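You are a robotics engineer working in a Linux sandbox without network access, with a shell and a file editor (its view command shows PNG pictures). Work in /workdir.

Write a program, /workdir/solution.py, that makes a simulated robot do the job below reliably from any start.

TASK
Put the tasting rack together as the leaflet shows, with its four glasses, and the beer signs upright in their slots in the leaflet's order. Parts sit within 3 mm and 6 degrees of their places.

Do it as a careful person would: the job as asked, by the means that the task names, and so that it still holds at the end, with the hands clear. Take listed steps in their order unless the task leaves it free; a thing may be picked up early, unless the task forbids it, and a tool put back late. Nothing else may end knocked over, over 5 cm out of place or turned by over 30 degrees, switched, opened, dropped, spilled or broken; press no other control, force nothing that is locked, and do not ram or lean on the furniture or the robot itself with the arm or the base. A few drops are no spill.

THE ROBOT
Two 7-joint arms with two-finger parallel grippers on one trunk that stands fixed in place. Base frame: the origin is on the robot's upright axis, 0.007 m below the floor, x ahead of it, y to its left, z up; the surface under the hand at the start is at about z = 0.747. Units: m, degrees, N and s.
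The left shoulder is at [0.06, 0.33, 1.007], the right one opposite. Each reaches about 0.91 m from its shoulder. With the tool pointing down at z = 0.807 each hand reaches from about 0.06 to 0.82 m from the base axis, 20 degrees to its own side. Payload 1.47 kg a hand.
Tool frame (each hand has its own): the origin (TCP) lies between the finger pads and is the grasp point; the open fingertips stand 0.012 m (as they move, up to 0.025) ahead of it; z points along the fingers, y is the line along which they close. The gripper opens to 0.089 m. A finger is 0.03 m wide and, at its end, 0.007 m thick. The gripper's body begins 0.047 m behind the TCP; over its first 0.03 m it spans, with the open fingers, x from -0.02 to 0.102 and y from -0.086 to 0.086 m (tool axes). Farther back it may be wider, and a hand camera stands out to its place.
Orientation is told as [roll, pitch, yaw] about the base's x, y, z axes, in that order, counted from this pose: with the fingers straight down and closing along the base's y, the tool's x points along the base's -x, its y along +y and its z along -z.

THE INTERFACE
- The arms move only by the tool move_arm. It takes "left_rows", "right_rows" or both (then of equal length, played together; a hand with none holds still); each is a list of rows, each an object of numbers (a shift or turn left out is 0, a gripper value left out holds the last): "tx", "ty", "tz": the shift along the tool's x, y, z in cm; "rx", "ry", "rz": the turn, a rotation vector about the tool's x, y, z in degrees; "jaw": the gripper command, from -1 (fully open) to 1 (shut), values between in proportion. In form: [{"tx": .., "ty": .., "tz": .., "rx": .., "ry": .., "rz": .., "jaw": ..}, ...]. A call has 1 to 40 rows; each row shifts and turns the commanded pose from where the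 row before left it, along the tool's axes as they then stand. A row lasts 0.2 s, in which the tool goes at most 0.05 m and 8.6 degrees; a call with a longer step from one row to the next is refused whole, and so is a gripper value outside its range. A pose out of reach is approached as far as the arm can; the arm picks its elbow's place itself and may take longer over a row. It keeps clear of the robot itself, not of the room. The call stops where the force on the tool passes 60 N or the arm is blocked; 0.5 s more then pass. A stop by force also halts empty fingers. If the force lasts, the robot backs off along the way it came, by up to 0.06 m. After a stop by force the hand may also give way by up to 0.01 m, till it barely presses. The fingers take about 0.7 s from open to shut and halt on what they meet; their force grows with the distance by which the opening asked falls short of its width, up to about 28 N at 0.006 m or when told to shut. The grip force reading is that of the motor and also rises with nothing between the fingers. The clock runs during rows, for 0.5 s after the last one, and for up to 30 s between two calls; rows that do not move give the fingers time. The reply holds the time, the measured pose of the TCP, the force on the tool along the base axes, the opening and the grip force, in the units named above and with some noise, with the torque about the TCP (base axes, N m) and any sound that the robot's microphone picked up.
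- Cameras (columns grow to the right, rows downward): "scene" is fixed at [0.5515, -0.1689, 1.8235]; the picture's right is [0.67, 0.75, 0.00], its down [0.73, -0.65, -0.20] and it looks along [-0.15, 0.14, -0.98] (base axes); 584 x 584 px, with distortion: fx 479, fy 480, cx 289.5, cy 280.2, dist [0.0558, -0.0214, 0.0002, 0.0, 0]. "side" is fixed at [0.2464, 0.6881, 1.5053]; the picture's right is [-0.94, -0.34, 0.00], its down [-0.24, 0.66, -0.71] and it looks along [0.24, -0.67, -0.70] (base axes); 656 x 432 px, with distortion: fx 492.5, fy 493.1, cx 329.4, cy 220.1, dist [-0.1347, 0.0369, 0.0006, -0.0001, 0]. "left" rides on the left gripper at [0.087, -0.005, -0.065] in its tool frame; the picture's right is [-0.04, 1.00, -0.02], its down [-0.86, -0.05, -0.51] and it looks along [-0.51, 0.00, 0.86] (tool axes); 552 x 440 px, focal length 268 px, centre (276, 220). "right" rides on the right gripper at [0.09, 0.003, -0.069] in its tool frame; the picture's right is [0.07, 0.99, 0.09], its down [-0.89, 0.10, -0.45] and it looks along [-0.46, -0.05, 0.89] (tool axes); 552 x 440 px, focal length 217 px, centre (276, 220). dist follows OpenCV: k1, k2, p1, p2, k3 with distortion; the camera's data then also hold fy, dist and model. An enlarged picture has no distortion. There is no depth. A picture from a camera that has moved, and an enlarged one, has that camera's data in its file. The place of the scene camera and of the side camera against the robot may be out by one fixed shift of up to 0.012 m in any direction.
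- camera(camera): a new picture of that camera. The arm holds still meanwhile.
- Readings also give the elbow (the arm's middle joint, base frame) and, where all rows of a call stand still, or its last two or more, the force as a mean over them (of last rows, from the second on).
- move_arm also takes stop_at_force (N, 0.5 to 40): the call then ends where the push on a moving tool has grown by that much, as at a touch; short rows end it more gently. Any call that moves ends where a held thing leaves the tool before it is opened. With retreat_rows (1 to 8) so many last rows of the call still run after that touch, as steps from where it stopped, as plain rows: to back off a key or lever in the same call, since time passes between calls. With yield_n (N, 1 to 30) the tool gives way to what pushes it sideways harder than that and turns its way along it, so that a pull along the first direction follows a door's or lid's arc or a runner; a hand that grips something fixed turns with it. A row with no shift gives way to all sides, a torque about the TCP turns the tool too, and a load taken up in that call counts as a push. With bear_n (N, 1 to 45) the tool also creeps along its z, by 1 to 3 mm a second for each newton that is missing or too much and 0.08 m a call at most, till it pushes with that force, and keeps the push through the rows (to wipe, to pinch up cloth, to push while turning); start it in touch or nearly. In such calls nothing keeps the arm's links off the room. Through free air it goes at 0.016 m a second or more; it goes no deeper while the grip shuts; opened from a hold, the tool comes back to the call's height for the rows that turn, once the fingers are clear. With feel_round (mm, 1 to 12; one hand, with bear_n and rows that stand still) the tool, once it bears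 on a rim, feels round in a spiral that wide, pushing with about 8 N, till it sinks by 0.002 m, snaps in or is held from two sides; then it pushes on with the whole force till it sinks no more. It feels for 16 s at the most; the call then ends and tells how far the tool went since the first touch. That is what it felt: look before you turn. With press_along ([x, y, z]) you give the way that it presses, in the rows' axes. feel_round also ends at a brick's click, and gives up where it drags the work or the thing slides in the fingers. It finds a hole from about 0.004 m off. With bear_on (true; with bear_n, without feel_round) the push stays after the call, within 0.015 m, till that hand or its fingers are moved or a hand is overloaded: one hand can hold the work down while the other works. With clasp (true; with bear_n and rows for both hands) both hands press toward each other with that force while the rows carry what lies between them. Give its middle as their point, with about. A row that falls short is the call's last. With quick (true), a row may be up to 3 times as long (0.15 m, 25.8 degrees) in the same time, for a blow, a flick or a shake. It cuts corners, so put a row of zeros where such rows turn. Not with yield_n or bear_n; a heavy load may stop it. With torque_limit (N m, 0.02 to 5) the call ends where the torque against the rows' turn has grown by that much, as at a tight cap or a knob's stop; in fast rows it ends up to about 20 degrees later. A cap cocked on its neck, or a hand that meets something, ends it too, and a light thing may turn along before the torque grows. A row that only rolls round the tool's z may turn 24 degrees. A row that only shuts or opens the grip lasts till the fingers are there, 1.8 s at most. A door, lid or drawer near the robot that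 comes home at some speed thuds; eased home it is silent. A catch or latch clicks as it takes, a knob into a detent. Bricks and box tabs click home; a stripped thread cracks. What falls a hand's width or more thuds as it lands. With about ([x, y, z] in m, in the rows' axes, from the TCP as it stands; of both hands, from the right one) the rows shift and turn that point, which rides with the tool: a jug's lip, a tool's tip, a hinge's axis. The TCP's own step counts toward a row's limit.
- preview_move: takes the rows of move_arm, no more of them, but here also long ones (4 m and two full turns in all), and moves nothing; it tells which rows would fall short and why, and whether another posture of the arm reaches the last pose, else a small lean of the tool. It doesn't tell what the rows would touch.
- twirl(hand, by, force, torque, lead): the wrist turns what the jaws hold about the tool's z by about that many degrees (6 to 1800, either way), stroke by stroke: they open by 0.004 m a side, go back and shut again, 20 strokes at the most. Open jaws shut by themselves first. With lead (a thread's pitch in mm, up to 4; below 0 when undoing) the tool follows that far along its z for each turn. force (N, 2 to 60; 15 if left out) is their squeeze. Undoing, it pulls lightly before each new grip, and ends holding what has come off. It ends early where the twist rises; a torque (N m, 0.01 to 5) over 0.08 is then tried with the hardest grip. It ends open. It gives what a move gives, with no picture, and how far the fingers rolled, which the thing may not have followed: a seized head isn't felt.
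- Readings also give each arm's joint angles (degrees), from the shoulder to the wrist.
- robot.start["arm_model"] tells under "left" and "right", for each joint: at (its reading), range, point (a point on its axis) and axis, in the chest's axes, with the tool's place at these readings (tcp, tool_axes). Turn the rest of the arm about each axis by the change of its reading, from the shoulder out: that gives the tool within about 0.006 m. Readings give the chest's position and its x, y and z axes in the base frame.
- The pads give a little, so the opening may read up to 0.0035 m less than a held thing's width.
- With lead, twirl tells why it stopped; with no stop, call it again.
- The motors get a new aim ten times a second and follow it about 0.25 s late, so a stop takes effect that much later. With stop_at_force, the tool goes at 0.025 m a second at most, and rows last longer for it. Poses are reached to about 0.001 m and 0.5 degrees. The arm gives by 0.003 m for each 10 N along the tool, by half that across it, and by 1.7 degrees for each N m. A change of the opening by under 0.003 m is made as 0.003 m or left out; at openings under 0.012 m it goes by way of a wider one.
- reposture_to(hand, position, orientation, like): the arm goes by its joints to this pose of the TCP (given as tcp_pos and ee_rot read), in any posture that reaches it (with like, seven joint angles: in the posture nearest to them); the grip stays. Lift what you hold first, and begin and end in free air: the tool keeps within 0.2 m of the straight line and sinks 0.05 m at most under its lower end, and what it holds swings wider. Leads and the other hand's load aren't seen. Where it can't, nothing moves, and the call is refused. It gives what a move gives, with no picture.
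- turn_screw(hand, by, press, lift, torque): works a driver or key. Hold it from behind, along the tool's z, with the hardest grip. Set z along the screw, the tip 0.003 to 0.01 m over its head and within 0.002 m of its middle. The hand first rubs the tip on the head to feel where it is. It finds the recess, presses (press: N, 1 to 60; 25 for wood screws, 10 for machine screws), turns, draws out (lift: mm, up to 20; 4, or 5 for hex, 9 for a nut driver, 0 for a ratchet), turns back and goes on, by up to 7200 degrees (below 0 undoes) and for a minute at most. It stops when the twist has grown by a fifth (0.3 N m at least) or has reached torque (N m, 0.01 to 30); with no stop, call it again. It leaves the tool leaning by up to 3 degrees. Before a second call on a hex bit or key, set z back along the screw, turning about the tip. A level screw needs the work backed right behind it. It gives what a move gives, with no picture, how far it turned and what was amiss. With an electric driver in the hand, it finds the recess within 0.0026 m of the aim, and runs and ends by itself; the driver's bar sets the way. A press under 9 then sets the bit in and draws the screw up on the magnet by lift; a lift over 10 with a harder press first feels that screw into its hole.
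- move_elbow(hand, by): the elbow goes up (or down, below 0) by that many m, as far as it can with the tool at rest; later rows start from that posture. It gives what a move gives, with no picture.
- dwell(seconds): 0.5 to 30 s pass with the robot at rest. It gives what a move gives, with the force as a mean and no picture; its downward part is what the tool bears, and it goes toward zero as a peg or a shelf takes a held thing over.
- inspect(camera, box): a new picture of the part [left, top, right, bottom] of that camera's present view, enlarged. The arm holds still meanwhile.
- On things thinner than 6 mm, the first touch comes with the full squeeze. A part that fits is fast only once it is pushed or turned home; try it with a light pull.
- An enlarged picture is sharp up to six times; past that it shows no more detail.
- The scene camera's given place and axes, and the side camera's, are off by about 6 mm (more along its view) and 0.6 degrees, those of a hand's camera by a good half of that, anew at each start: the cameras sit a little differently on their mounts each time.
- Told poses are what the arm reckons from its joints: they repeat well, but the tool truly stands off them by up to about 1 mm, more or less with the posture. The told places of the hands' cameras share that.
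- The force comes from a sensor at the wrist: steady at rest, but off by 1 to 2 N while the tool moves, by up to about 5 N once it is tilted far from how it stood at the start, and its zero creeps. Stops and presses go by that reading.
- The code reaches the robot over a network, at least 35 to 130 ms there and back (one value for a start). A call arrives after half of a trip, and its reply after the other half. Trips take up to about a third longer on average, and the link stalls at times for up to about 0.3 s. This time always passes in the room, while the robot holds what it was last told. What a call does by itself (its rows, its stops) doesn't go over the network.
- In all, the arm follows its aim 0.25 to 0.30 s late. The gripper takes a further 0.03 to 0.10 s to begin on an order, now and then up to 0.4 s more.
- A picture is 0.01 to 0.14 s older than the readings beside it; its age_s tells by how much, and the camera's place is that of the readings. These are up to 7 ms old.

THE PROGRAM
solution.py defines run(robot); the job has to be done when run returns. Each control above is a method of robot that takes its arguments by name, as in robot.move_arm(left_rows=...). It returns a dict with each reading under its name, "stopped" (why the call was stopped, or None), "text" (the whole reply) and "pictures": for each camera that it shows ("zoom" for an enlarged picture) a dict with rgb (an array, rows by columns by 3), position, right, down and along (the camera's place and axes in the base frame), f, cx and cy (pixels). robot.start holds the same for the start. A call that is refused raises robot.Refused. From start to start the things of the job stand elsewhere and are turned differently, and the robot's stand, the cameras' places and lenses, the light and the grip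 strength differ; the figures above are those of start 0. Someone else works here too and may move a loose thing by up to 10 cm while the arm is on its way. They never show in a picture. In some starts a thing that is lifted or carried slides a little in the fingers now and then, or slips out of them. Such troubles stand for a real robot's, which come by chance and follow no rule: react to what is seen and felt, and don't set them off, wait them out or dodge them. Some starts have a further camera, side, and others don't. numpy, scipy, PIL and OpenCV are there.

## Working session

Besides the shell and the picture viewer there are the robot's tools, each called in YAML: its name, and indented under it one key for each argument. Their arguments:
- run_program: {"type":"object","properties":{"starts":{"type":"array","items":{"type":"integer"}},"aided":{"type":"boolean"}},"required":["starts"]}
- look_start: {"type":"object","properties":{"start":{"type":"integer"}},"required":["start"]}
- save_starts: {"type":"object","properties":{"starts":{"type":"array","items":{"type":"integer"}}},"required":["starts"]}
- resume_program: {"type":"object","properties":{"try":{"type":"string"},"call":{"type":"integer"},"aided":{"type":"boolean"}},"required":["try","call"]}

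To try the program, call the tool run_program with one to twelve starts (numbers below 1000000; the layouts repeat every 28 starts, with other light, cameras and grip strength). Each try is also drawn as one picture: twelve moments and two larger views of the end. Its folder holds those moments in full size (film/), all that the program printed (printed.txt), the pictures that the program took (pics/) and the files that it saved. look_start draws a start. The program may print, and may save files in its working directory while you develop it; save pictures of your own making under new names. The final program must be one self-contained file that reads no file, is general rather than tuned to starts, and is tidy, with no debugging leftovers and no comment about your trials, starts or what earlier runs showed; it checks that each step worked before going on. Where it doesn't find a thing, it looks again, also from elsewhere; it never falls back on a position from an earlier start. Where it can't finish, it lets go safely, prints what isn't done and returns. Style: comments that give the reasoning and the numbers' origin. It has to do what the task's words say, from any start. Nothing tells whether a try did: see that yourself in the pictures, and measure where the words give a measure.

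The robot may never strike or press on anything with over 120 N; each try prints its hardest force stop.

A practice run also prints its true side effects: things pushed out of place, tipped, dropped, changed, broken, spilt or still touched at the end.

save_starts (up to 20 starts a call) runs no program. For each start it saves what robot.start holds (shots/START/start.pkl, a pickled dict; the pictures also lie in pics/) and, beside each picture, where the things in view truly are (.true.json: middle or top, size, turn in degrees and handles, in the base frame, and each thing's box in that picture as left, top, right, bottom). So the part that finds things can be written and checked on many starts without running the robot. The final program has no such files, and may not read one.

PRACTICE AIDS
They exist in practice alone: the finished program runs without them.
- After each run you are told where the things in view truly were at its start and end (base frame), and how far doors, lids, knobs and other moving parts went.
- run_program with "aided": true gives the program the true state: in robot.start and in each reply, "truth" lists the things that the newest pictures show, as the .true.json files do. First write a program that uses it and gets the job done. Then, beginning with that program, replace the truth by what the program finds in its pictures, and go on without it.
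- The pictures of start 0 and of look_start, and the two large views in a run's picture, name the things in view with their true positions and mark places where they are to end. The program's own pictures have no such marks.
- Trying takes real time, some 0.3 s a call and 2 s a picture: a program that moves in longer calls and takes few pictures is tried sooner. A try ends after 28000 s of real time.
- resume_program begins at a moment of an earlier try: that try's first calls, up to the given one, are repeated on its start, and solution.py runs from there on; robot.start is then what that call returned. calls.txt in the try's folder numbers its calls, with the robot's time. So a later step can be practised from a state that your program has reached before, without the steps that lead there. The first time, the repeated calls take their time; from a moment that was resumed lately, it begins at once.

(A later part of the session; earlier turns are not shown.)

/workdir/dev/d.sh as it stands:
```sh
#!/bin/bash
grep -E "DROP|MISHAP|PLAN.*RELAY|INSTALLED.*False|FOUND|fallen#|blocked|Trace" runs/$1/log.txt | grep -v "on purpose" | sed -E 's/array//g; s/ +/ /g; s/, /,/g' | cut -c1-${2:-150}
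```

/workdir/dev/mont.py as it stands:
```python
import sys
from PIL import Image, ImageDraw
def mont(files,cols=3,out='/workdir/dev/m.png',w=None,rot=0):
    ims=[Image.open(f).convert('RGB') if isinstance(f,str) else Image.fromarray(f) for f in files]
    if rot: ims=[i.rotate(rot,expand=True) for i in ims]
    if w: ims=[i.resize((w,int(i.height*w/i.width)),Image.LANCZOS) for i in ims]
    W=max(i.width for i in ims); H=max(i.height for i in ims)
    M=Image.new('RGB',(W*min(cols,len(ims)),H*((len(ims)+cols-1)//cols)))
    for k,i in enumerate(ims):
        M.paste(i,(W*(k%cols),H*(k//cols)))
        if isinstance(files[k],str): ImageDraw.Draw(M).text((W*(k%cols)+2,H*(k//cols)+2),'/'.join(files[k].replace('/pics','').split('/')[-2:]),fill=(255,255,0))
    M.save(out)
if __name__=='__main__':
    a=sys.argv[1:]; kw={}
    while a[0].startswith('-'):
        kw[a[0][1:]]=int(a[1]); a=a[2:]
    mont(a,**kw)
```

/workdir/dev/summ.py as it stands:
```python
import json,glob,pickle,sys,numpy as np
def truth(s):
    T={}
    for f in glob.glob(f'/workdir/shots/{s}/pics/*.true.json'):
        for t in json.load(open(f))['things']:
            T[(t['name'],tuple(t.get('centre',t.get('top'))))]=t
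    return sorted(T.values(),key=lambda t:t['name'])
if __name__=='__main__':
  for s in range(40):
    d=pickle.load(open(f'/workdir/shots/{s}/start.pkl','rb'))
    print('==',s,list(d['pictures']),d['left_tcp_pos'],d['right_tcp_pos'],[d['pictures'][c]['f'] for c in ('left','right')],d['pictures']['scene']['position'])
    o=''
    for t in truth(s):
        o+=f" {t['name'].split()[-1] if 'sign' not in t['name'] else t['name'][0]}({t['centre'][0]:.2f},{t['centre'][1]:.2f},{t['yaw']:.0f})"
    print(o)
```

```bash
cd /workdir && cat dev/dbg.py; cat dev/lib.py
```

```text
import pickle,time,traceback,sys
np.set_printoptions(precision=3,suppress=True,linewidth=200)
LOG=open('log.txt','w'); REC=[]; ST=dict(truth=[],t=0,n=0,J=None)
def log(*a): print('%4d %5.0f'%(ST['n'],ST['t']),*a,file=LOG,flush=True)
def mmdeg(T):
    s=six_of(T); return np.round(np.r_[s[:3]/MM,s[3:]/DEG],1)
def camname(v): return [c for c,m in ST['J'].rig.mounts.items() if m is v.mount][0]
def pack(v):
    if 'pack' not in v._derived: v._derived['pack']=cv2.imencode('.png',v.rgb)[1]
    return dict(rgb=v._derived['pack'],told=v.told,focal=v.focal,centre=v.centre,dist=v.distortion,cam=camname(v),wobble=v.wobble.T,screens=v.screens)
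class Spy:
    def __init__(s,r): s._r=r; s.start=r.start; s.Refused=r.Refused
    def __getattr__(s,n):
        f=getattr(s._r,n)
        def g(**k):
            ST['n']+=1; r=f(**k)
            if 'time' in r: ST['t']=r['time']; ST['last']=r
            if r.get('truth') and n in('camera','inspect'): ST['truth']=[t for t in ST['truth'] if ST.get('tn')==ST['n']-1]+r['truth']; ST['tn']=ST['n']
            return r
        return g
def edge(a):
    J=ST['J']
    if J.table is None: return 0
    l=apply(inverse(J.table[0]),a.posture.centres[2:]); return -(np.maximum(l[:,0]-J.table[1][0],np.abs(l[:,1])-J.table[1][1])+a.posture.radii[2:]).max()/MM
_f=Arm.follow
def follow(self,poses,width=None,**o):
    if not poses: return None
    r=_f(self,poses,width,**o); p=Posture(self.shoulder,self.tool); L=ST['last']
    log('   ',self.side[0],len(poses),np.round(self.tool[:3,3],4),'e',mmdeg(inverse(poses[-1])@self.tool)[:3],'w%.1f'%(self.width/MM),'F',self.force,'M',L[self.side+'_wrist_torque'],'spin %.0f'%(p.spin/DEG),'elb %.0f'%((self.posture.elbow-p.elbow)[1]*self.outward/MM),'edge %.0f'%edge(self),'j3 %.0f j6 %.0f'%(self.joints[2],self.joints[5]),'gap %.0f'%(self.posture.gap(self.other.posture)/MM),o or '',(r or '')[:70],[l for l in L['text'].split('\n') if 'sound' in l or 'heard' in l] or '')
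    return r
Arm.follow=follow
def bodies_of(J): return [J.leaflet,J.paddle,J.block,J.rest,J.rail,*J.uprights,*J.signs,*J.glasses]
def snap(tag,views,**k):
    J=ST['J']; B=bodies_of(J)
    REC.append(dict(tag=tag,n=ST['n'],views=[pack(v) for v in views],T=[b.T for b in B],known=[b in J.known for b in B],mounts={c:m.T for c,m in J.rig.mounts.items()},size=J.size.mm,lsize=J.leaflet.size.mm,table=J.table,table_z=J.table_z,truth=ST['truth'],**{a:(B.index(b) if isinstance(b,Body) else b) for a,b in k.items()}))
def terr(b):
    c=b.corners(); c=(c.min(0)+c.max(0))/2
    T=[t for t in ST['truth'] if t['name'].endswith(b.name)]
    return min((np.round((c-t['centre'])/MM,1) for t in T),key=norm) if T else ''
def wrapm(cls,name,pre=None,post=None):
    f=getattr(cls,name)
    def g(self,*a,**k):
        c=pre(self,*a,**k) if pre else None
        r=f(self,*a,**k)
        if post: post(self,c,r,*a,**k)
        return r
    setattr(cls,name,g)
def sup(J,views,b): return [(camname(v)[0],'%.2f/%d'%support([v],b,J.known)) for v in views]
def pre_m(J,views,part,*loose): snap('measure',views,part=part,prior=loose); return part.T
wrapm(Assembler,'measure',pre_m,lambda J,T,r,views,part,*a: log('  measure#%d'%(len(REC)-1),part.name,mmdeg(inverse(T)@part.T),sup(J,views,part),terr(part)))
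def pre_h(J,views,h): snap('holder',views,part=h); return h.T
wrapm(Assembler,'follow_holder',pre_h,lambda J,T,r,views,h: log('  '+h.name+'#%d'%(len(REC)-1),mmdeg(inverse(T)@h.T)[[0,1,5]],sup(J,views,h),[mmdeg(v.wobble.T)[:3] for v in views]))
wrapm(Planner,'first_leg',None,lambda P,c,r,seat: log('PLAN',P.part.name,'%.2f'%r.cost,r.arm.side,'w%.0f'%(r.grasp.width/MM),r.grasp.kind,np.round(r.grasp.T[:3,3]/MM),'from',r.source[:3,3],'to',r.seat.T[:3,3],r.seat.holder and r.seat.holder.name,'RELAY'*int(norm(r.seat.T[:3,3]-seat.T[:3,3])>0.002)))
wrapm(Assembler,'inspect',None,lambda J,c,r,part,seat: log('SITS',part.name,mmdeg(inverse(seat.T)@part.T),bool(part.seat)))
wrapm(Arm,'reposture',None,lambda a,c,r,q: log('    repost',a.side[0],q,a.joints,a.tool[:3,3]))
def pre_c(J,views,p,g):
    if ST.get('fp'): p.T=g; snap('guess',views,part=p)
wrapm(Surveyor,'confirm',pre_c,lambda J,c,r,views,p,g: ST.get('fp') and log('   guess#%d'%(len(REC)-1),'%.2f'%r,p.T[:3,3],np.round(p.T[2,:3],2),''.join(camname(v)[0] for v in views),terr(p)))
wrapm(Surveyor,'find_part',lambda J,*a:ST.update(fp=1),lambda J,c,r,p,*a:(ST.update(fp=0),r and log('FOUND',p.name,p.T[:3,3],np.round(p.T[2,:3],1),terr(p))))
wrapm(Surveyor,'resting_guesses',lambda J,v,p,*a:snap('resting',v,part=p,args=a),lambda J,c,r,v,p,*a:log('resting#%d'%(len(REC)-1),a[0],len(r)))
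wrapm(Surveyor,'find_fallen',lambda J,v,p,*a:(snap('fallen',v,part=p,args=a),log('fallen#%d'%(len(REC)-1),a[1])))
for n in ('find_holder','find_glasses','first_look'):
    wrapm(Surveyor,n,lambda J,v,*a,n=n,**k:snap(n,v,**({'part':a[0],'args':a[1:]} if a else {})),lambda J,c,r,v,*a,n=n,**k: log(n+'#%d'%(len(REC)-1),r,len(v),(a[0].name,a[0].T[:3,3],'lean %.0f'%(lean_of(a[0].T)/DEG),sup(J,v,a[0]),terr(a[0])) if a else ''))
wrapm(Surveyor,'read_leaflet',None,lambda J,c,r,*a: log('leaflet',a,None if r is None else np.round(r).tolist()))
wrapm(Surveyor,'sign_colours',None,lambda J,c,r,*a: log('colours',None if r is None else np.round(r).tolist()))
_ds=drawn_signs
def drawn_signs(v,l): snap('leaflet',[v]); return _ds(v,l)
_lh=lettering_height
def lettering_height(v,s,b): snap('lettering',[v],part=s); r=_lh(v,s,b); log('lettering#%d'%(len(REC)-1),r); return r
wrapm(Surveyor,'gauge_cameras',None,lambda J,c,r: log('gauged',r,len(J.gauged),'size %.4f z %.4f'%(J.size.mm/MM,J.table_z),'wob',np.max([np.abs(mmdeg(v.wobble.T)) for v in J.gauged],0)))
wrapm(Surveyor,'gauge',lambda J,v:snap('gauge',[v]),lambda J,c,r,v: log('  gauge#%d'%(len(REC)-1),r,sup(J,[v],J.paddle),mmdeg(v.wobble.T),mmdeg(v.mount.T),'size %.4f z %.4f'%(J.size.mm/MM,J.table_z)))
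wrapm(Mover,'__init__',lambda J,r: ST.update(J=J))
wrapm(Assembler,'review',None,lambda J,c,r: log('review',r))
wrapm(Mishap,'__init__',lambda m,*a: log('MISHAP',*a))
def verdict(robot):
    J=ST['J']; TR={}
    for c in ('scene','left','right'):
        for t in robot.camera(camera=c).get('truth') or []: TR[t['name'],tuple(t['centre'])]=t
    TR=list(TR.values()); P=[t for t in TR if 'paddle' in t['name']]
    if not P: return 'no truth'
    mm=J.size.mm; yaw=yaw_of(J.paddle.T); U=[t['centre'] for t in TR if 'upright' in t['name']]
    if len(U)==2: yaw+=wrap(np.arctan2(*np.subtract(*U)[1::-1])-yaw,np.pi)
    F=flat([*P[0]['centre'][:2],P[0]['foot_top_z'][1]],yaw)@shift(x=-41*mm)
    if len(U)==2:
        d=apply(inverse(F),np.mean(U,0))-np.array([0,RACK_Y,21])*mm
        if norm(d)<0.003: F=F@shift(*d[:2])
    want={'upright':[(x,RACK_Y,21) for x in(-MORTISE_X,MORTISE_X)],'rail':[(0,RACK_Y,48.1)],'sign':[(x,SLOT_Y,12.4) for x in STATIONS],'glass':[(x,RACK_Y,47.3) for x in STATIONS]}
    out=[]; order=''; ok=abs(wrap(yaw/DEG-P[0]['yaw'],180))<2
    for n,W in want.items():
        C=[t for t in TR if t['name'].endswith(n)]; e=[]
        for w in W:
            if not C: e.append(999); continue
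            d=[norm(apply(inverse(F),t['centre'])-np.array(w)*mm)/MM for t in C]; t=C[int(np.argmin(d))]
            e.append(round(min(d),1)); ok&=t['tilt']<=5 or (n in('upright','rail') and t['tilt']>=175)
            if n=='sign': order+=t['name'][0]+('/%d'%t['tilt'] if t['tilt'] else '')
        out.append(n[0]+str(e)); ok&=max(e)<3
    return ('OK ' if ok else 'BAD ')+order+' '+' '.join(out).replace('np.float64','')
_run=run
def run(robot):
    t0=time.process_time()
    try: _run(Spy(robot))
    except Exception as e:
        log(traceback.format_exc()); print('CRASH',repr(e))
    log('cpu',time.process_time()-t0)
    pickle.dump(REC,open('rec.pkl','wb'))
    v=verdict(robot); log('VERDICT',v); print(v)
import glob,pickle,sys,json,time
sys.path.insert(0,'/workdir/dev')
from mont import mont
from summ import truth
from rect import loadpic
for _f in sorted(glob.glob('/workdir/src/[a-z]_*.py')): exec(compile(open(_f).read(),_f,'exec'))
np.set_printoptions(precision=4,suppress=True,linewidth=160)
def draw(view,bodies,others=(),gam=0.7,up=1):
    im=(255*(view.rgb/255.)**gam).astype(np.uint8)
    if up>1: im=cv2.resize(im,None,fx=up,fy=up,interpolation=cv2.INTER_CUBIC)
    for b in bodies:
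        e=Edges(view,b,[*bodies,*others],12)
        for p,m in zip(e.pixels,e.matched()):
            q=((p+0.5)*up-0.5)*16
            cv2.circle(im,(int(q[0]),int(q[1])),18,(0,255,0) if m else (255,0,0),-1,cv2.LINE_AA,4)
    return im
def mmdeg(T):
    s=six_of(T); return np.round(np.r_[s[:3]/MM,s[3:]/DEG],2)
def tool_of(r,h): return frame(r[h+'_tcp_pos'],Rotation.from_euler('xyz',r[h+'_ee_rot'],degrees=True).as_matrix())@FINGERS_DOWN
def start_views(s,cams=('left','right','scene')):
    d=pickle.load(open(f'/workdir/shots/{s}/start.pkl','rb')); V=[]
    for c in cams:
        scr=[]
        for h in ('left','right'):
            T=tool_of(d,h); S=np.array(d['arm_model'][h]['point'][0])+d['chest position']
            scr+=finger_boxes(T,OPEN)+palm_boxes(T)+([] if h==c else camera_boxes(T)+Posture(S,T,np.array(d[h+'_elbow'])).boxes())
        V.append(View(d['pictures'][c],Error(),screens=scr))
    return V
def unpack(p,mounts):
    T=p['told']; pic=dict(rgb=p['rgb'],position=T[:3,3],right=T[:3,0],down=T[:3,1],along=T[:3,2],f=p['focal'][0],fy=p['focal'][1],cx=p['centre'][0]+.5,cy=p['centre'][1]+.5,dist=p['dist'])
    v=View(pic,mounts[p['cam']],Error(p['wobble']),p['screens']); v.cam=p['cam']; return v
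class _R: Refused=Exception; start=pickle.load(open('/workdir/shots/0/start.pkl','rb'))
def bodies_of(J): return [J.leaflet,J.paddle,J.block,J.rest,J.rail,*J.uprights,*J.signs,*J.glasses]
def rundir(n): return sorted(glob.glob('/workdir/runs/%03d_*'%int(n) if '_' not in str(n) else '/workdir/runs/%03d_start%s'%(int(n.split('_')[0]),n.split('_')[1])))[0]
def recs(n): return pickle.load(open(rundir(n)+'/rec.pkl','rb'))
def restore(r):
    J=Assembler(_R); B=bodies_of(J); J.size.mm=r['size']; J.leaflet.size.mm=r['lsize']; J.table=r['table']; J.table_z=r['table_z']
    for b,T in zip(B,r['T']): b.T=T
    J.known=[b for b,k in zip(B,r['known']) if k]
    for c,T in r['mounts'].items(): J.rig.mounts[c].T=T
    V=[unpack(dict(p,rgb=cv2.imdecode(p['rgb'],1)),J.rig.mounts) for p in r['views']]
    return J,V,(B[r['part']] if 'part' in r else None)
```

```bash
cd /workdir && cat runs/026_start41/printed.txt | cut -c1-400; ls runs/026_start41; grep -h "stopped in row" runs/02[1-6]*/log.txt | sed -E 's/.*stopped in row [0-9]+//' | sort | uniq -c
```

```text
Looking again: the glass did not come up.
The rack is complete.
OK bygr u[(0.4), (0.4)] r[(0.9)] s[(0.3), (1.1), (1.0), (1.2)] g[(1.6), (1.5), (2.2), (2.1)]
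calls.txt
film
film.png
log.txt
pics
printed.txt
rec.pkl
solution.py
     28  (left hand): the force on the tool changed by as muc 
      1  (left hand): the force on the tool changed by as much 
      1  (left hand): the force on the tool passed its limit a 
      1  (left hand): the held thing left the tool; the comman ['heard: thud']
      1  (left hand): the held thing left the tool; the commanded pose is now the measured one
      1  (right hand): the arm was blocked (forearm on someth 
      1  (right hand): the arm was blocked (forearm on somethi 
      2  (right hand): the arm was blocked (forearm on something outside); the commanded pose is now the measured one
     14  (right hand): the force on the tool changed by as mu 
     13  (right hand): the force on the tool changed by as muc 
      4  (right hand): the held thing left the tool; the comma 
      1  (right hand): the held thing left the tool; the commanded pose is now the measured one
```

```bash
cd /workdir && for s in 41 42 43 46 47; do echo == $s; awk '{for(i=1;i<=NF;i++) if($i=="edge" && $(i+1)<22) print}' runs/026_start$s/log.txt | sed -E 's/ e \[[^]]*\]//; s/ F \[[^]]*\] M \[[^]]*\]//' | cut -c1-140 | head -8; done
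```

```text
== 41
  47   105     r 25 [ 0.549 -0.35   1.01 ] w88.9 spin 270 elb 0 edge -11 j3 4 j6 70 gap 37   
== 42
  39    71     r 13 [ 0.299 -0.349  1.022] w88.9 spin 90 elb 78 edge 21 j3 -14 j6 83 gap 404   
== 43
 127   258     l 32 [0.3   0.25  1.027] w88.7 spin 90 elb 100 edge 18 j3 -20 j6 84 gap 68   
== 46
 258   449     l 26 [0.422 0.253 0.867] w88.7 spin 289 elb 12 edge 14 j3 -17 j6 50 gap 402   
 260   452     l 3 [0.415 0.263 0.868] w88.7 spin 296 elb 1 edge 18 j3 -1 j6 49 gap 402   
 262   453     l 4 [0.416 0.264 0.868] w74.1 spin 296 elb 1 edge 18 j3 -1 j6 49 gap 402   
 265   460     l 9 [0.417 0.263 0.864] w52.1 spin 296 elb 0 edge 21 j3 -0 j6 48 gap 402 {'stop_at_force': 20}  
 269   469     l 6 [0.416 0.264 0.877] w62.0 spin 296 elb -1 edge 17 j3 0 j6 51 gap 402   
 270   471     l 3 [0.416 0.264 0.877] w88.7 spin 296 elb -1 edge 17 j3 0 j6 51 gap 402   
== 47
 212   378     l 3 [0.373 0.238 0.93 ] w52.0 spin 107 elb 17 edge 12 j3 -7 j6 58 gap 329   
```

```bash
cd /workdir && for s in 42 45 46; do echo == $s; dev/d.sh 026_start$s 170; done; awk '$1>=64 && $1<=84' runs/026_start42/log.txt | sed -E 's/array//g; s/ +/ /g; s/ M \[[^]]*\]//; s/spin.*gap [0-9]+//' | cut -c1-200
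```

```text
== 42
 35 59 FOUND rail [0.676 0.188 0.762] [-0. 0.1 1. ] [-1.1 -0.2 -0.7]
 74 134 MISHAP the upright is not where it should be
 81 147 MISHAP the upright does not go in
 89 157 FOUND upright [ 0.683 -0.209 0.758] [-0. -0. 1.] [ 0. -0.4 -1.3]
 231 400 MISHAP the glass is not where it should be
 241 408 fallen#76 0.14
 245 408 FOUND glass [0.526 0.409 0.742] [0. 0. 1.] [ 0.1 0. -1. ]
== 45
 36 68 FOUND rail [0.668 0.104 0.765] [0. 0.1 1. ] [-0.6 -0. -2.2]
 104 203 MISHAP the sign slipped out of the fingers
 120 231 fallen#37 0.14
 132 247 FOUND sign [ 0.499 -0.254 0.765] [-0. 1. 0.] [-0.5 -1.2 -0.5]
 136 253 PLAN sign 16.64 right w44 (270,-90,0) [ 0. 22. 11.] from [ 0.523 -0.253 0.765] to [ 0.602 -0.085 0.748] None RELAY
 158 331 MISHAP the fingers met something on their way to the sign
 167 340 FOUND sign [ 0.601 -0.085 0.748] [0. 1. 0.] [-0.7 -0.7 -0.7]
== 46
 33 60 FOUND rail [ 0.715 -0.024 0.757] [-0. -0. 1.] [ 1.1 -0.1 -1.2]
 82 147 MISHAP the rail slipped out of the fingers
 92 161 FOUND rail [ 0.72 -0.023 0.757] [-0. 0. 1.] [ 0.2 -0.2 -1.5]
 265 460 MISHAP no free way for the left hand
 273 475 FOUND glass [0.416 0.268 0.732] [0. 0. 1.] [ 0.3 -0.6 -1.3]
 64 123 r 12 [ 0.683 -0.209 0.81 ] e [ 0.5 0.1 -0.6] w27.7 F [ 0. -0.1 0.2]  {'stop_at_force': 6} 
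 65 124 r 3 [ 0.683 -0.209 0.81 ] e [ 0.3 -0.1 -0.3] w11.7 F [0.1 0. 0.1]  
 66 126 r 5 [ 0.683 -0.209 0.831] e [ 0.6 -0. -0.7] w11.7 F [ 0. -0.3 0.2]  {'stop_at_force': 20} 
 67 130 r 17 [0.55 0.027 0.841] e [-0.3 -0.6 0.7] w11.7 F [ 0.2 0.1 -0.2]  
 69 130 paddle#25 [ 0.7 -0.1 -0. ] [('r', '0.93/94'), ('l', '1.00/113')] [([ 0.2, -0.1, -0.2]), ([-0.2, 0.1, -0.1])]
 69 130 measure#26 upright [ 0.3 -0.9 0.4 -0.2 0.4 0.5] [('r', '0.97/33'), ('l', '0.92/48')] [ 0.3 -0.1 -0.8]
 70 132 r 4 [0.55 0.026 0.833] e [ 0.5 0.5 -1.4] w11.3 F [0.3 0. 1.3]  
 71 133 r 12 [0.55 0.026 0.833] e [ 0.5 0.2 -24. ] w10.9 F [-0.3 -0.4 0.9]  {'stop_at_force': 5} stopped in row 3 (right hand): the force on the tool changed by as muc 
 72 134 r 1 [0.55 0.026 0.833] e [ 0. 0.3 -1.6] w10.9 F [-0.4 -0.9 4. ]  
 74 134 paddle#27 [ 0.1 -0.1 0. ] [('r', '0.99/85'), ('l', '0.86/98')] [([ 0.1, -0.1, -0.1]), ([-0.2, 0.1, -0.1])]
 74 134 MISHAP the upright is not where it should be
 75 138 r 17 [ 0.682 -0.208 0.84 ] e [-0.4 -0.3 0.9] w10.9 F [-0.4 0.2 -0.1]  
 76 141 l 9 [0.613 0.052 0.961] e [-0.1 0.3 0.3] w88.5 F [-0.2 0. 0.1]  
 78 141 block#29 [-0.6 -0.3 0.3] [('r', '0.94/99'), ('l', '0.82/79')] [([ 0. , 0.1, -0.3]), ([-0. , 0.1, -0.3])]
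 78 141 measure#30 upright [ -0.9 1.4 -19.2 0.3 0.3 -1.9] [('r', '0.74/40'), ('l', '0.61/54')] [-0.4 0.9 3.2]
 79 143 r 4 [ 0.683 -0.208 0.851] e [ 0.5 -0.3 -0.7] w10.9 F [ 0.2 0. -0.1]  
 80 146 r 12 [ 0.683 -0.208 0.833] e [ 0.5 -0.1 -5.3] w10.9 F [0. 0.1 1.1]  {'stop_at_force': 5} stopped in row 12 (right hand): the force on the tool changed by as mu 
 81 147 r 4 [ 0.683 -0.208 0.851] e [ 0.4 0.1 -0.3] w10.9 F [-0.1 -0.2 -0.6]  
 81 147 MISHAP the upright does not go in
 82 150 r 9 [ 0.683 -0.209 0.854] e [0.2 0.2 0.2] w10.9 F [ 0.1 -0.1 -0.2]  
 83 152 r 11 [ 0.683 -0.208 0.833] e [ 0.5 -0.6 -10.9] w10.9 F [0.1 0. 0.4]  {'stop_at_force': 3} stopped in row 10 (right hand): the force on the tool changed by as mu 
 84 153 r 3 [ 0.683 -0.208 0.833] e [0. 0. 0.] w20.7 F [ 0.1 -0.2 0. ]  
```

```bash
cd /workdir && awk '$1>=36 && $1<=80' runs/026_start41/log.txt | sed -E 's/array//g; s/ +/ /g; s/ M \[[^]]*\]//; s/ e \[[^]]*\]//' | cut -c1-170
```

```text
 36 68 leaflet ('left', False) [[9.0, 7.0, 6.0], [64.0, 44.0, 6.0], [19.0, 34.0, 15.0], [58.0, 18.0, 15.0]]
 37 81 r 30 [ 0.55 -0.251 1.009] w88.9 F [0.3 0.1 0.1] spin 270 elb 3 edge 48 j3 11 j6 71 gap 282 
 38 81 colours [[149.0, 52.0, 36.0], [69.0, 106.0, 64.0], [192.0, 153.0, 44.0], [76.0, 69.0, 64.0]]
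 38 81 PLAN upright 2.50 left w12 (180, 0, 0) [ 0. 0. 52.] from [ 0.429 -0.221 0.748] to [0.519 0.353 0.748] paddle 
 39 88 r 26 [ 0.661 -0.178 1.06 ] w88.9 F [ 0.2 -0.2 0. ] spin 91 elb -5 edge 86 j3 -4 j6 91 gap 253 
 40 92 l 17 [ 0.429 -0.221 0.846] w88.9 F [ 0.2 -0.3 0.2] spin 239 elb 10 edge 158 j3 10 j6 64 gap 47 
 42 92 block#17 [ 0.2 -0.5 0.1] [('l', '0.95/83'), ('r', '0.94/88')] [([-0.2, -0.2, -0.1]), ([ 0.3, 0. , -0.3])]
 42 92 measure#18 upright [-0.5 -0.1 -0.1 -0.1 -0.1 -0.1] [('l', '0.91/44'), ('r', '1.00/35')] [0.1 0.2 0.6]
 43 93 l 4 [ 0.429 -0.222 0.846] w28.1 F [-0.2 0. 0.2] spin 239 elb 10 edge 157 j3 10 j6 64 gap 47 
 44 96 l 12 [ 0.428 -0.222 0.801] w28.1 F [-0.1 -0.2 0.3] spin 239 elb 11 edge 157 j3 10 j6 59 gap 84 {'stop_at_force': 6} 
 45 98 l 3 [ 0.428 -0.222 0.801] w11.9 F [0. 0. 0.7] spin 239 elb 11 edge 157 j3 10 j6 59 gap 84 
 46 99 l 5 [ 0.428 -0.222 0.822] w11.9 F [ 0. -0.5 0. ] spin 239 elb 11 edge 157 j3 10 j6 61 gap 69 {'stop_at_force': 20} 
 47 105 r 25 [ 0.549 -0.35 1.01 ] w88.9 F [0. 0. 0.1] spin 270 elb 0 edge -11 j3 4 j6 70 gap 37 
 48 111 l 26 [0.518 0.353 0.834] w11.9 F [ 0. -0.3 0. ] spin 176 elb -8 edge 309 j3 -10 j6 41 gap 400 
 49 117 r 27 [0.519 0.004 1. ] w88.9 F [0.1 0. 0.1] spin 54 elb 12 edge 117 j3 13 j6 74 gap 233 
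 51 117 paddle#19 [0.1 0.2 0. ] [('l', '1.00/90'), ('r', '0.94/99')] [([-0.2, 0. , -0.4]), ([ 0.1, -0.2, 0.1])]
 51 117 measure#20 upright [-0.6 0.1 -6.2 0.8 0.3 0. ] [('l', '0.78/44'), ('r', '0.91/39')] [-0.3 0.3 -0.4]
 52 119 l 3 [0.519 0.353 0.83 ] w11.9 F [0.1 0. 0.1] spin 175 elb -9 edge 307 j3 -10 j6 40 gap 235 
 53 122 l 12 [0.52 0.353 0.807] w11.9 F [-0.4 0.1 1.7] spin 175 elb -10 edge 308 j3 -9 j6 37 gap 237 {'stop_at_force': 5} 
 54 123 l 3 [0.52 0.353 0.807] w22.3 F [ 0.1 -0.1 0.2] spin 175 elb -10 edge 308 j3 -9 j6 37 gap 237 
 55 125 l 6 [0.519 0.354 0.862] w22.3 F [ 0. -0.3 0.3] spin 175 elb -6 edge 305 j3 -10 j6 46 gap 235 
 56 127 l 3 [0.519 0.354 0.862] w88.9 F [-0.1 -0.4 0.5] spin 175 elb -6 edge 305 j3 -10 j6 46 gap 235 
 58 127 paddle#21 [ 0.3 -0. -0.1] [('l', '0.99/147'), ('r', '1.00/95')] [([-0. , -0.1, -0.3]), ([ 0.2, -0.2, 0.1])]
 58 127 measure#22 upright [-0.2 -0. -0.3 0.4 -0. 0.1] [('l', '0.90/53'), ('r', '0.97/48')] [-0.3 0.7 0.2]
 58 127 SITS upright [-0.4 0.2 -0.5 0.4 0. 0.4] True
 58 127 PLAN upright 1.36 right w12 (180, 0, 0) [ 0. 0. 52.] from [ 0.529 -0.216 0.748] to [0.515 0.06 0.748] paddle 
 59 130 l 10 [0.656 0.201 0.92 ] w88.9 F [ 0. -0.2 0.4] spin 237 elb -19 edge 234 j3 -12 j6 66 gap 105 
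 60 134 r 16 [ 0.528 -0.217 0.846] w88.9 F [0.3 0.3 0.1] spin 169 elb 11 edge 53 j3 12 j6 44 gap 290 
 62 134 block#23 [ 0.1 -0.5 0. ] [('r', '1.00/148'), ('l', '1.00/74')] [([ 0.1, 0.5, -0.3]), ([ 0.2, -0.1, -0.3])]
 62 134 measure#24 upright [ 0.1 -0.3 -0.2 -0. 0.1 -0.2] [('r', '0.85/42'), ('l', '0.90/22')] [0.3 0.7 0.5]
 63 136 r 4 [ 0.528 -0.216 0.846] w27.7 F [0.2 0. 0.1] spin 169 elb 11 edge 53 j3 12 j6 44 gap 290 
 64 138 r 12 [ 0.528 -0.216 0.8 ] w27.7 F [0.2 0. 0.1] spin 169 elb 16 edge 52 j3 11 j6 38 gap 301 {'stop_at_force': 6} 
 65 140 r 3 [ 0.528 -0.216 0.8 ] w11.9 F [0.1 0. 0.2] spin 169 elb 16 edge 52 j3 11 j6 38 gap 301 
 66 142 r 5 [ 0.528 -0.216 0.822] w11.9 F [ 0.2 0.1 -0.3] spin 169 elb 13 edge 53 j3 12 j6 41 gap 295 {'stop_at_force': 20} 
 67 146 r 17 [0.514 0.061 0.833] w11.9 F [0.2 0. 0. ] spin 139 elb 30 edge 148 j3 19 j6 54 gap 51 
 69 146 paddle#25 [-0.3 0.2 0. ] [('r', '0.99/84'), ('l', '1.00/122')] [([ 0.2, 0.3, -0.1]), ([ 0.1, -0.2, -0.2])]
 69 146 measure#26 upright [ 0.1 -0.2 -0.2 -0.5 0.3 -0.1] [('r', '0.84/54'), ('l', '0.93/51')] [0.6 0.9 0.2]
 70 148 r 4 [0.515 0.06 0.823] w11.9 F [0.4 0.1 0.1] spin 139 elb 30 edge 147 j3 19 j6 52 gap 55 
 71 150 r 12 [0.515 0.06 0.811] w11.9 F [-0.1 -0.1 0.1] spin 139 elb 31 edge 149 j3 19 j6 50 gap 59 {'stop_at_force': 5} stopped in row 9 (right hand): the force on the t
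 72 151 r 3 [0.514 0.061 0.823] w11.9 F [ 0.4 0.2 -0.1] spin 138 elb 29 edge 150 j3 19 j6 52 gap 56 
 74 151 paddle#27 [-0. -0. -0.] [('r', '1.00/72'), ('l', '1.00/100')] [([ 0.2, 0.2, -0.1]), ([ 0. , -0.2, -0.2])]
 74 151 measure#28 upright [ 0.1 -0.3 -0.3 -0.3 -0.1 0.1] [('r', '0.85/54'), ('l', '0.92/69')] [-0.1 0.5 -0.5]
 75 152 r 2 [0.514 0.061 0.823] w11.9 F [0. 0.3 0. ] spin 139 elb 30 edge 148 j3 19 j6 52 gap 56 
 76 155 r 12 [0.515 0.061 0.812] w11.9 F [ 0.1 -0.1 0. ] spin 139 elb 31 edge 149 j3 18 j6 50 gap 59 {'stop_at_force': 5} stopped in row 9 (right hand): the force on the 
 77 156 r 3 [0.514 0.061 0.823] w11.9 F [ 0.4 0.2 -0.2] spin 139 elb 30 edge 148 j3 19 j6 52 gap 55 
 79 156 paddle#29 [ 0.1 0. -0. ] [('r', '0.98/74'), ('l', '1.00/99')] [([ 0.1, 0.3, -0.1]), ([ 0.1, -0.1, -0.2])]
 79 156 measure#30 upright [ 0.1 -0.1 0.2 -0.1 0.1 -0. ] [('r', '0.83/54'), ('l', '0.86/69')] [ 0. 0.2 -0.5]
 80 157 r 2 [0.513 0.061 0.823] w11.9 F [0.2 0.2 0. ] spin 139 elb 30 edge 148 j3 19 j6 52 gap 56 
```

View /workdir/runs/026_start41/film.png

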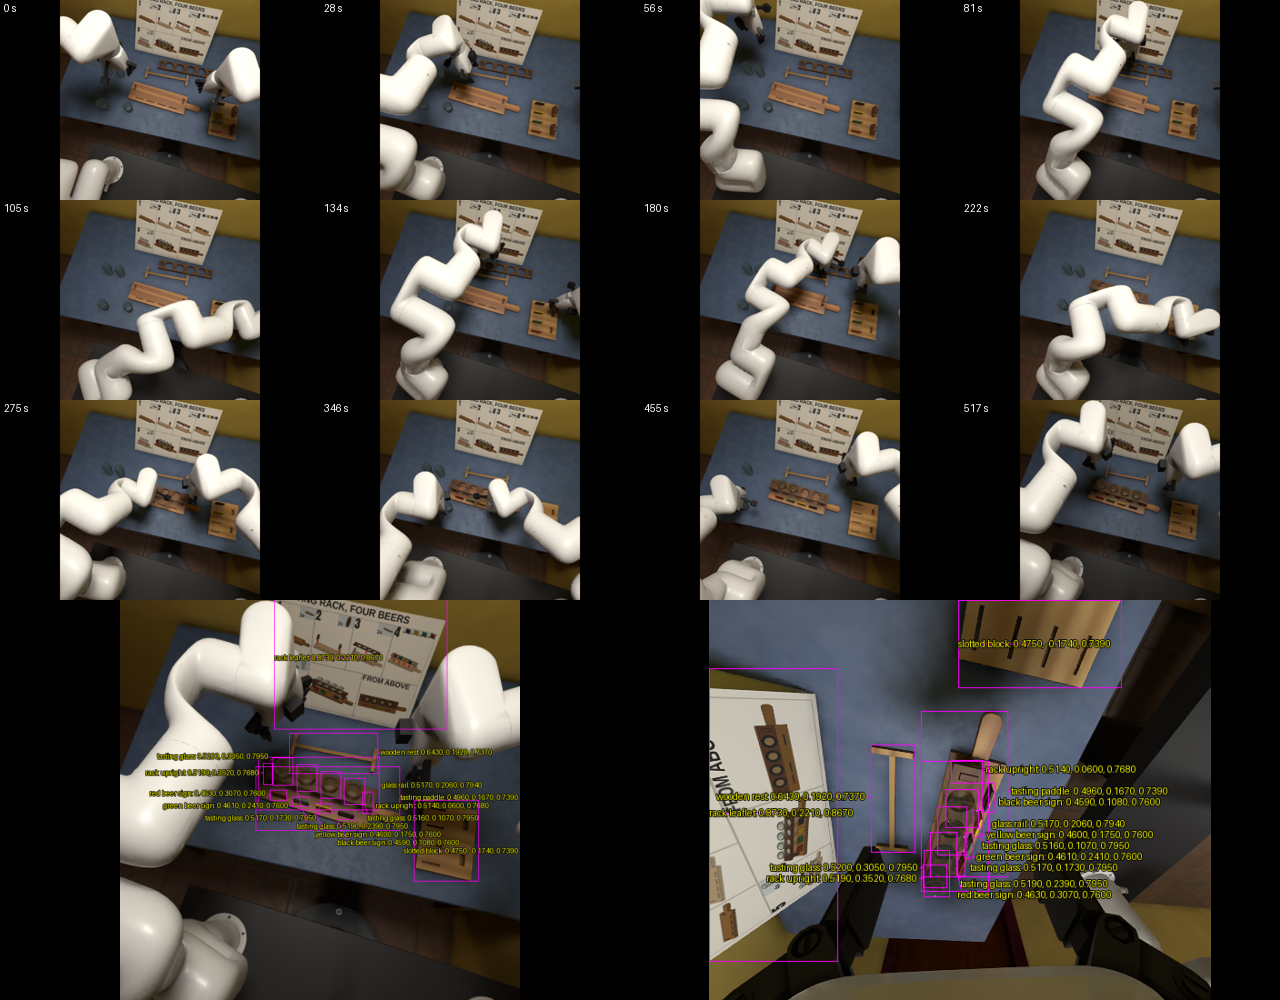

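```bash
cd /workdir && cp -r src bak/src5 && cat dev/ed.py && cat src/a_geom.py src/b_shapes.py
```

```text
def sub(name,*pairs):
    import glob
    p=glob.glob(f'/workdir/src/{name}_*.py')[0] if len(name)==1 else name
    s=open(p).read()
    for a,b in zip(pairs[::2],pairs[1::2]):
        if isinstance(a,tuple):
            i=s.index(a[0]); j=s.index(a[1],i+1) if a[1] else len(s); s=s[:i]+b+s[j:]
        else:
            assert s.count(a)==1,(name,s.count(a),a); s=s.replace(a,b)
    open(p,'w').write(s)
import collections
import contextlib
import copy
import itertools

import cv2
import numpy as np
from scipy.spatial.transform import Rotation

MM = 0.001
DEG = np.pi / 180
X, Y, Z = np.eye(3)


# ---------------------------------------------------------------------------
# Frames (4 x 4 matrices; metres and radians throughout)
# ---------------------------------------------------------------------------

def frame(position=(0, 0, 0), rotation=None):
    T = np.eye(4)
    T[:3, 3] = position
    if rotation is not None:
        T[:3, :3] = rotation
    return T


def shift(x=0.0, y=0.0, z=0.0):
    return frame((x, y, z))


def turn(vector):
    return frame(rotation=Rotation.from_rotvec(vector).as_matrix())


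def flat(position, yaw):
    """A level frame at this position."""
    return frame(position) @ turn(Z * yaw)


def nudge(six):
    """The frame of a shift (first three) and a rotation vector (last three)."""
    return frame(six[:3]) @ turn(six[3:])


def six_of(T):
    return np.r_[T[:3, 3], Rotation.from_matrix(T[:3, :3]).as_rotvec()]


def inverse(T):
    return frame(-T[:3, :3].T @ T[:3, 3], T[:3, :3].T)


def apply(T, points):
    return np.asarray(points) @ T[:3, :3].T + T[:3, 3]


def yaw_of(T):
    return np.arctan2(T[1, 0], T[0, 0])


def lean_of(T):
    """The angle between a frame's z and the vertical."""
    return np.arccos(np.clip(T[2, 2], -1, 1))


def wrap(angle, period=2 * np.pi):
    return (angle + period / 2) % period - period / 2


def norm(v):
    return np.linalg.norm(v, axis=-1)


def unit(v):
    return v / np.maximum(norm(v), 1e-12)[..., None]


def dot(a, b):
    return (a * b).sum(-1)


def ring(centre, radius):
    """Twelve points on a level circle."""
    return np.array([apply(flat(centre, degrees * DEG), X * radius) for degrees in range(0, 360, 30)])


def best_of(scored):
    """The tuple with the highest first item."""
    return max(scored, key=lambda item: item[0])


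def spread(x, y, z, rx, ry, rz):
    """Standard deviations of a pose along and about its own axes, given in mm and degrees."""
    return np.array([x * MM, y * MM, z * MM, rx * DEG, ry * DEG, rz * DEG])


# ---------------------------------------------------------------------------
# The kit's shapes
# ---------------------------------------------------------------------------
# Proportions in mm for a kit whose rail is 340 mm long, measured in enlarged
# pictures. All parts of a kit share one size factor, which is found by looking.

SIZE_ABOUT = 0.98 * MM              # the kits differ from that by up to 8 percent
BOARD = (340.0, 113.1, 18.4)        # the paddle without its handle
HANDLE = (82.0, 35.0)
MORTISE = (13.6, 32.0)
MORTISE_X, RACK_Y = 150.4, 20.6     # the uprights' places on the board
SLOT = (48.8, 6.45)
SLOT_Y = -37.0
STATIONS = (102.0, 34.0, -34.0, -102.0)   # slots and glass holes, from the handle on
RAIL = (339.6, 59.7, 12.2)
RAIL_MORTISE = (13.6, 32.0)
HOLE_RADIUS = 24.9
UPRIGHT = (60.0, 12.3, 42.0)        # between its shoulders
TENON = (30.6, 13.0)                # width and length, the same at both ends
SIGN = (47.5, 5.2, 43.4)
SIGN_DEPTH = 9.3                    # how deep a sign stands in a slot
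GLASS = (20.2, 27.1, 94.6)          # radius at the foot and at the rim, height
GLASS_WALL = 2.1
BLOCK = (148.5, 202.4, 18.4)
STOCK = [(46.4, y, 90) for y in (-51.5, 51.5)] + [(-36.0, y, 0) for y in (-81, -27, 27, 81)]   # its slots
BEVEL = 1.2
SHEET = (448.0, 320.0)              # the leaflet, which has a size factor of its own
SHEET_LEAN = 60 * DEG
PANEL = ((-140.0, 85.0), (-5.0, 165.0))   # the part of the sheet in which the finished rack is drawn
DRAWING = [(-103, 57), (8, 33), (13, 40), (37, 34), (43, 38), (43, 46), (21, 50), (22, 58), (17, 61), (21, 73),
           (-90, 97), (-97, 84), (-93, 77), (-103, 62)]   # the outline of that drawing's wooden parts
DRAWN_SIGNS = np.linspace((-12, 51), (-78, 66), 4)        # the middles of its signs, from the handle on

TAPS = np.linspace(-0.4, 0.4, 5)    # where a piece of edge is sampled, along its length


class Shape:
    """A thing's form, in nominal mm. A box is its middle and its half size."""

    def __init__(self):
        self.lines, self.rings = [], []                 # its sharp edges
        self.solids = []                                # boxes that hide what is behind them
        self.keep_out = []                              # further boxes that a hand must not enter
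        self.patterned = []                             # boxes that show more edges than the shape has
        self._pieces = {}

    def line(self, a, b, normals, widths, bevel=0.0):
        """An edge between two faces, with their outward normals and their widths."""
        self.lines.append((np.array(a, float), np.array(b, float), np.array(normals, float), widths, bevel))

    def box(self, centre, size, bevel=0.0, without=None):
        """A solid box; the edges round the face whose normal is `without` are left out."""
        centre, half = np.array(centre, float), np.array(size) / 2
        self.solids.append((centre, half))
        for k in range(3):
            i, j = (k + 1) % 3, (k + 2) % 3
            for si, sj in itertools.product((-1, 1), repeat=2):
                normals = np.eye(3)[[i, j]] * [[si], [sj]]
                if without is not None and (normals @ without).max() > 0.5:
                    continue
                middle, along = centre + normals.sum(0) * half, np.eye(3)[k] * half
                self.line(middle - along, middle + along, normals, (size[j], size[i]), bevel)

    def pocket(self, x, y, size, depth):
        """The rim of a rectangular hole in the face z = 0."""
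        for k, side in itertools.product((0, 1), (-1, 1)):
            out, along = np.eye(3)[k] * side, np.eye(3)[1 - k] * size[1 - k] / 2
            middle = np.array([x, y, 0]) + out * size[k] / 2
            self.line(middle - along, middle + along, (Z, -out), (10.0, depth))

    def pieces(self, length, eye):
        """The edges cut into pieces: sample points, face normals, face widths, bevel, the edge's number."""
        if length not in self._pieces:
            parts = [cut_line(*line, length) for line in self.lines]
            parts += [cut_ring(*circle, length) for circle in self.rings]
            self._pieces[length] = joined(parts)
        return self._pieces[length]


def joined(parts):
    numbers = np.repeat(np.arange(len(parts)), [len(part[0]) for part in parts])
    return [np.concatenate(column) for column in zip(*parts)] + [numbers]


def cut_line(a, b, normals, widths, bevel, length):
    trim = unit(b - a) * max(bevel, 0.1 * length)       # corners are blurred or rounded
    a, b = a + trim, b - trim
    n = max(1, int(round(norm(b - a) / length)))
    t = (np.arange(n)[:, None] + 0.5 + TAPS) / n
    return (a + t[..., None] * (b - a), np.tile(normals, (n, 1, 1)),
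            np.tile(np.array(widths, float), (n, 1)), np.full(n, bevel))


def cut_ring(centre, radius, up, outward, widths, length):
    """A level circle between a flat face (normal `up` * z) and a wall (`outward` = 1 or -1)."""
    n = max(12, int(round(2 * np.pi * radius / length)))
    angle = (np.arange(n)[:, None] + TAPS) * 2 * np.pi / n
    radial = np.stack([np.cos(angle), np.sin(angle), 0 * angle], -1)
    normals = np.stack([np.tile(Z * up, (n, 1)), outward * radial[:, 2]], 1)
    return centre + radius * radial, normals, np.tile(np.array(widths, float), (n, 1)), np.zeros(n)


class GlassShape(Shape):
    """A see-through cone, origin under its foot. Its outline depends on the eye's place."""

    def __init__(self):
        super().__init__()
        foot, rim, height = GLASS
        self.keep_out = [(Z * height / 2, np.array([a * rim, b * rim, height / 2])) for a, b in ((1, 0.6), (0.6, 1))]
        self.patterned = self.keep_out
        # For rough searches it has 12 facets, whose upper and lower edges show from every side.
        for degrees in range(0, 360, 30):
            before, out, after, following = (turn(Z * (degrees + k) * DEG)[:3, 0] for k in (-15, 0, 15, 30))
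            self.line(out * foot, out * rim + Z * height, (before, after), (0, 0))
            for radius, z in ((foot, 0.0), (rim, height)):
                self.line(out * radius + Z * z, following * radius + Z * z, (Z, -Z), (0, 0))

    def pieces(self, length, eye):
        foot, rim, height = GLASS
        wide = (99.0, 99.0)
        parts = [cut_ring(Z * height, rim, 1, 1, wide, length),
                 cut_ring(Z * height, rim - GLASS_WALL, 1, -1, wide, length)]
        slope = (rim - foot) / height
        grazing = (foot + slope * eye[2]) / max(norm(eye[:2]), 1e-6)
        if grazing < 0.97:
            base = cut_ring(Z * 0.0, foot, -1, 1, wide, length)
            base[1][:, 1] = unit(base[1][:, 1] - slope * Z)
            parts.append(base)
            for side in (-1, 1):
                angle = np.arctan2(eye[1], eye[0]) + side * np.arccos(max(grazing, -1))
                out = np.array([np.cos(angle), np.sin(angle), 0])
                parts.append(cut_line(out * foot, out * rim + Z * height,
                                      np.array([unit(eye), -unit(eye)]), wide, 0.0, length))
        return joined(parts)


def paddle_shape():
    """Origin in the middle of the board's top, x toward the handle, the slots at -y."""
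    shape = Shape()
    shape.box((0, 0, -BOARD[2] / 2), BOARD)
    handle = np.array([(BOARD[0] + HANDLE[0]) / 2, 0, -BOARD[2] / 2]), np.array([*HANDLE, BOARD[2] + 2]) / 2
    shape.solids.append(handle)
    shape.patterned = [handle]
    for x in (-MORTISE_X, MORTISE_X):
        shape.pocket(x, RACK_Y, MORTISE, TENON[1])
    for x in STATIONS:
        shape.pocket(x, SLOT_Y, SLOT, SIGN_DEPTH)
    return shape


def rail_shape():
    """Origin in the middle of its top, x along it."""
    shape = Shape()
    shape.box((0, 0, -RAIL[2] / 2), RAIL)
    for x in (-MORTISE_X, MORTISE_X):
        shape.pocket(x, 0, RAIL_MORTISE, RAIL[2])
    shape.rings = [(X * x, HOLE_RADIUS, 1, -1, (10.0, RAIL[2])) for x in STATIONS]
    return shape


def upright_shape():
    """Origin between its lower shoulders, y through its thickness."""
    shape = Shape()
    tenon = (TENON[0], UPRIGHT[1], TENON[1])
    shape.box((0, 0, UPRIGHT[2] / 2), UPRIGHT, BEVEL)
    whole, shape.lines = shape.lines, []
    for a, b, *faces in whole:
        if a[0] == b[0]:
            shape.line(a, b, *faces)
        else:                                           # the tenons are flush with the faces
            shoulder = X * (UPRIGHT[0] - TENON[0]) / 2
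            shape.line(a, a + shoulder, *faces)
            shape.line(b - shoulder, b, *faces)
    shape.box((0, 0, UPRIGHT[2] + TENON[1] / 2), tenon, BEVEL, without=-Z)
    shape.box((0, 0, -TENON[1] / 2), tenon, BEVEL, without=Z)
    return shape


def sign_shape():
    """Origin where it leaves its slot, y through its thickness."""
    shape = Shape()
    shape.box((0, 0, SIGN[2] / 2 - SIGN_DEPTH), SIGN, BEVEL)
    shape.patterned = shape.solids
    return shape


def block_shape():
    """Origin in the middle of its top; the uprights stand at +x, the signs at -x."""
    shape = Shape()
    shape.box((0, 0, -BLOCK[2] / 2), BLOCK)
    for x, y, degrees in STOCK:
        shape.pocket(x, y, MORTISE if degrees else SLOT, SIGN_DEPTH)
    return shape


def leaflet_shape():
    """Origin in the middle of the sheet's lower edge, x to its right, y up it."""
    shape = Shape()
    shape.box((0, SHEET[1] / 2, -1), (*SHEET, 2))
    shape.patterned = shape.solids
    shape.keep_out = [(np.array([0, SHEET[1] / 2, -60]), np.array([SHEET[0] / 2 + 5, SHEET[1] / 2 + 5, 63]))]
    return shape
```

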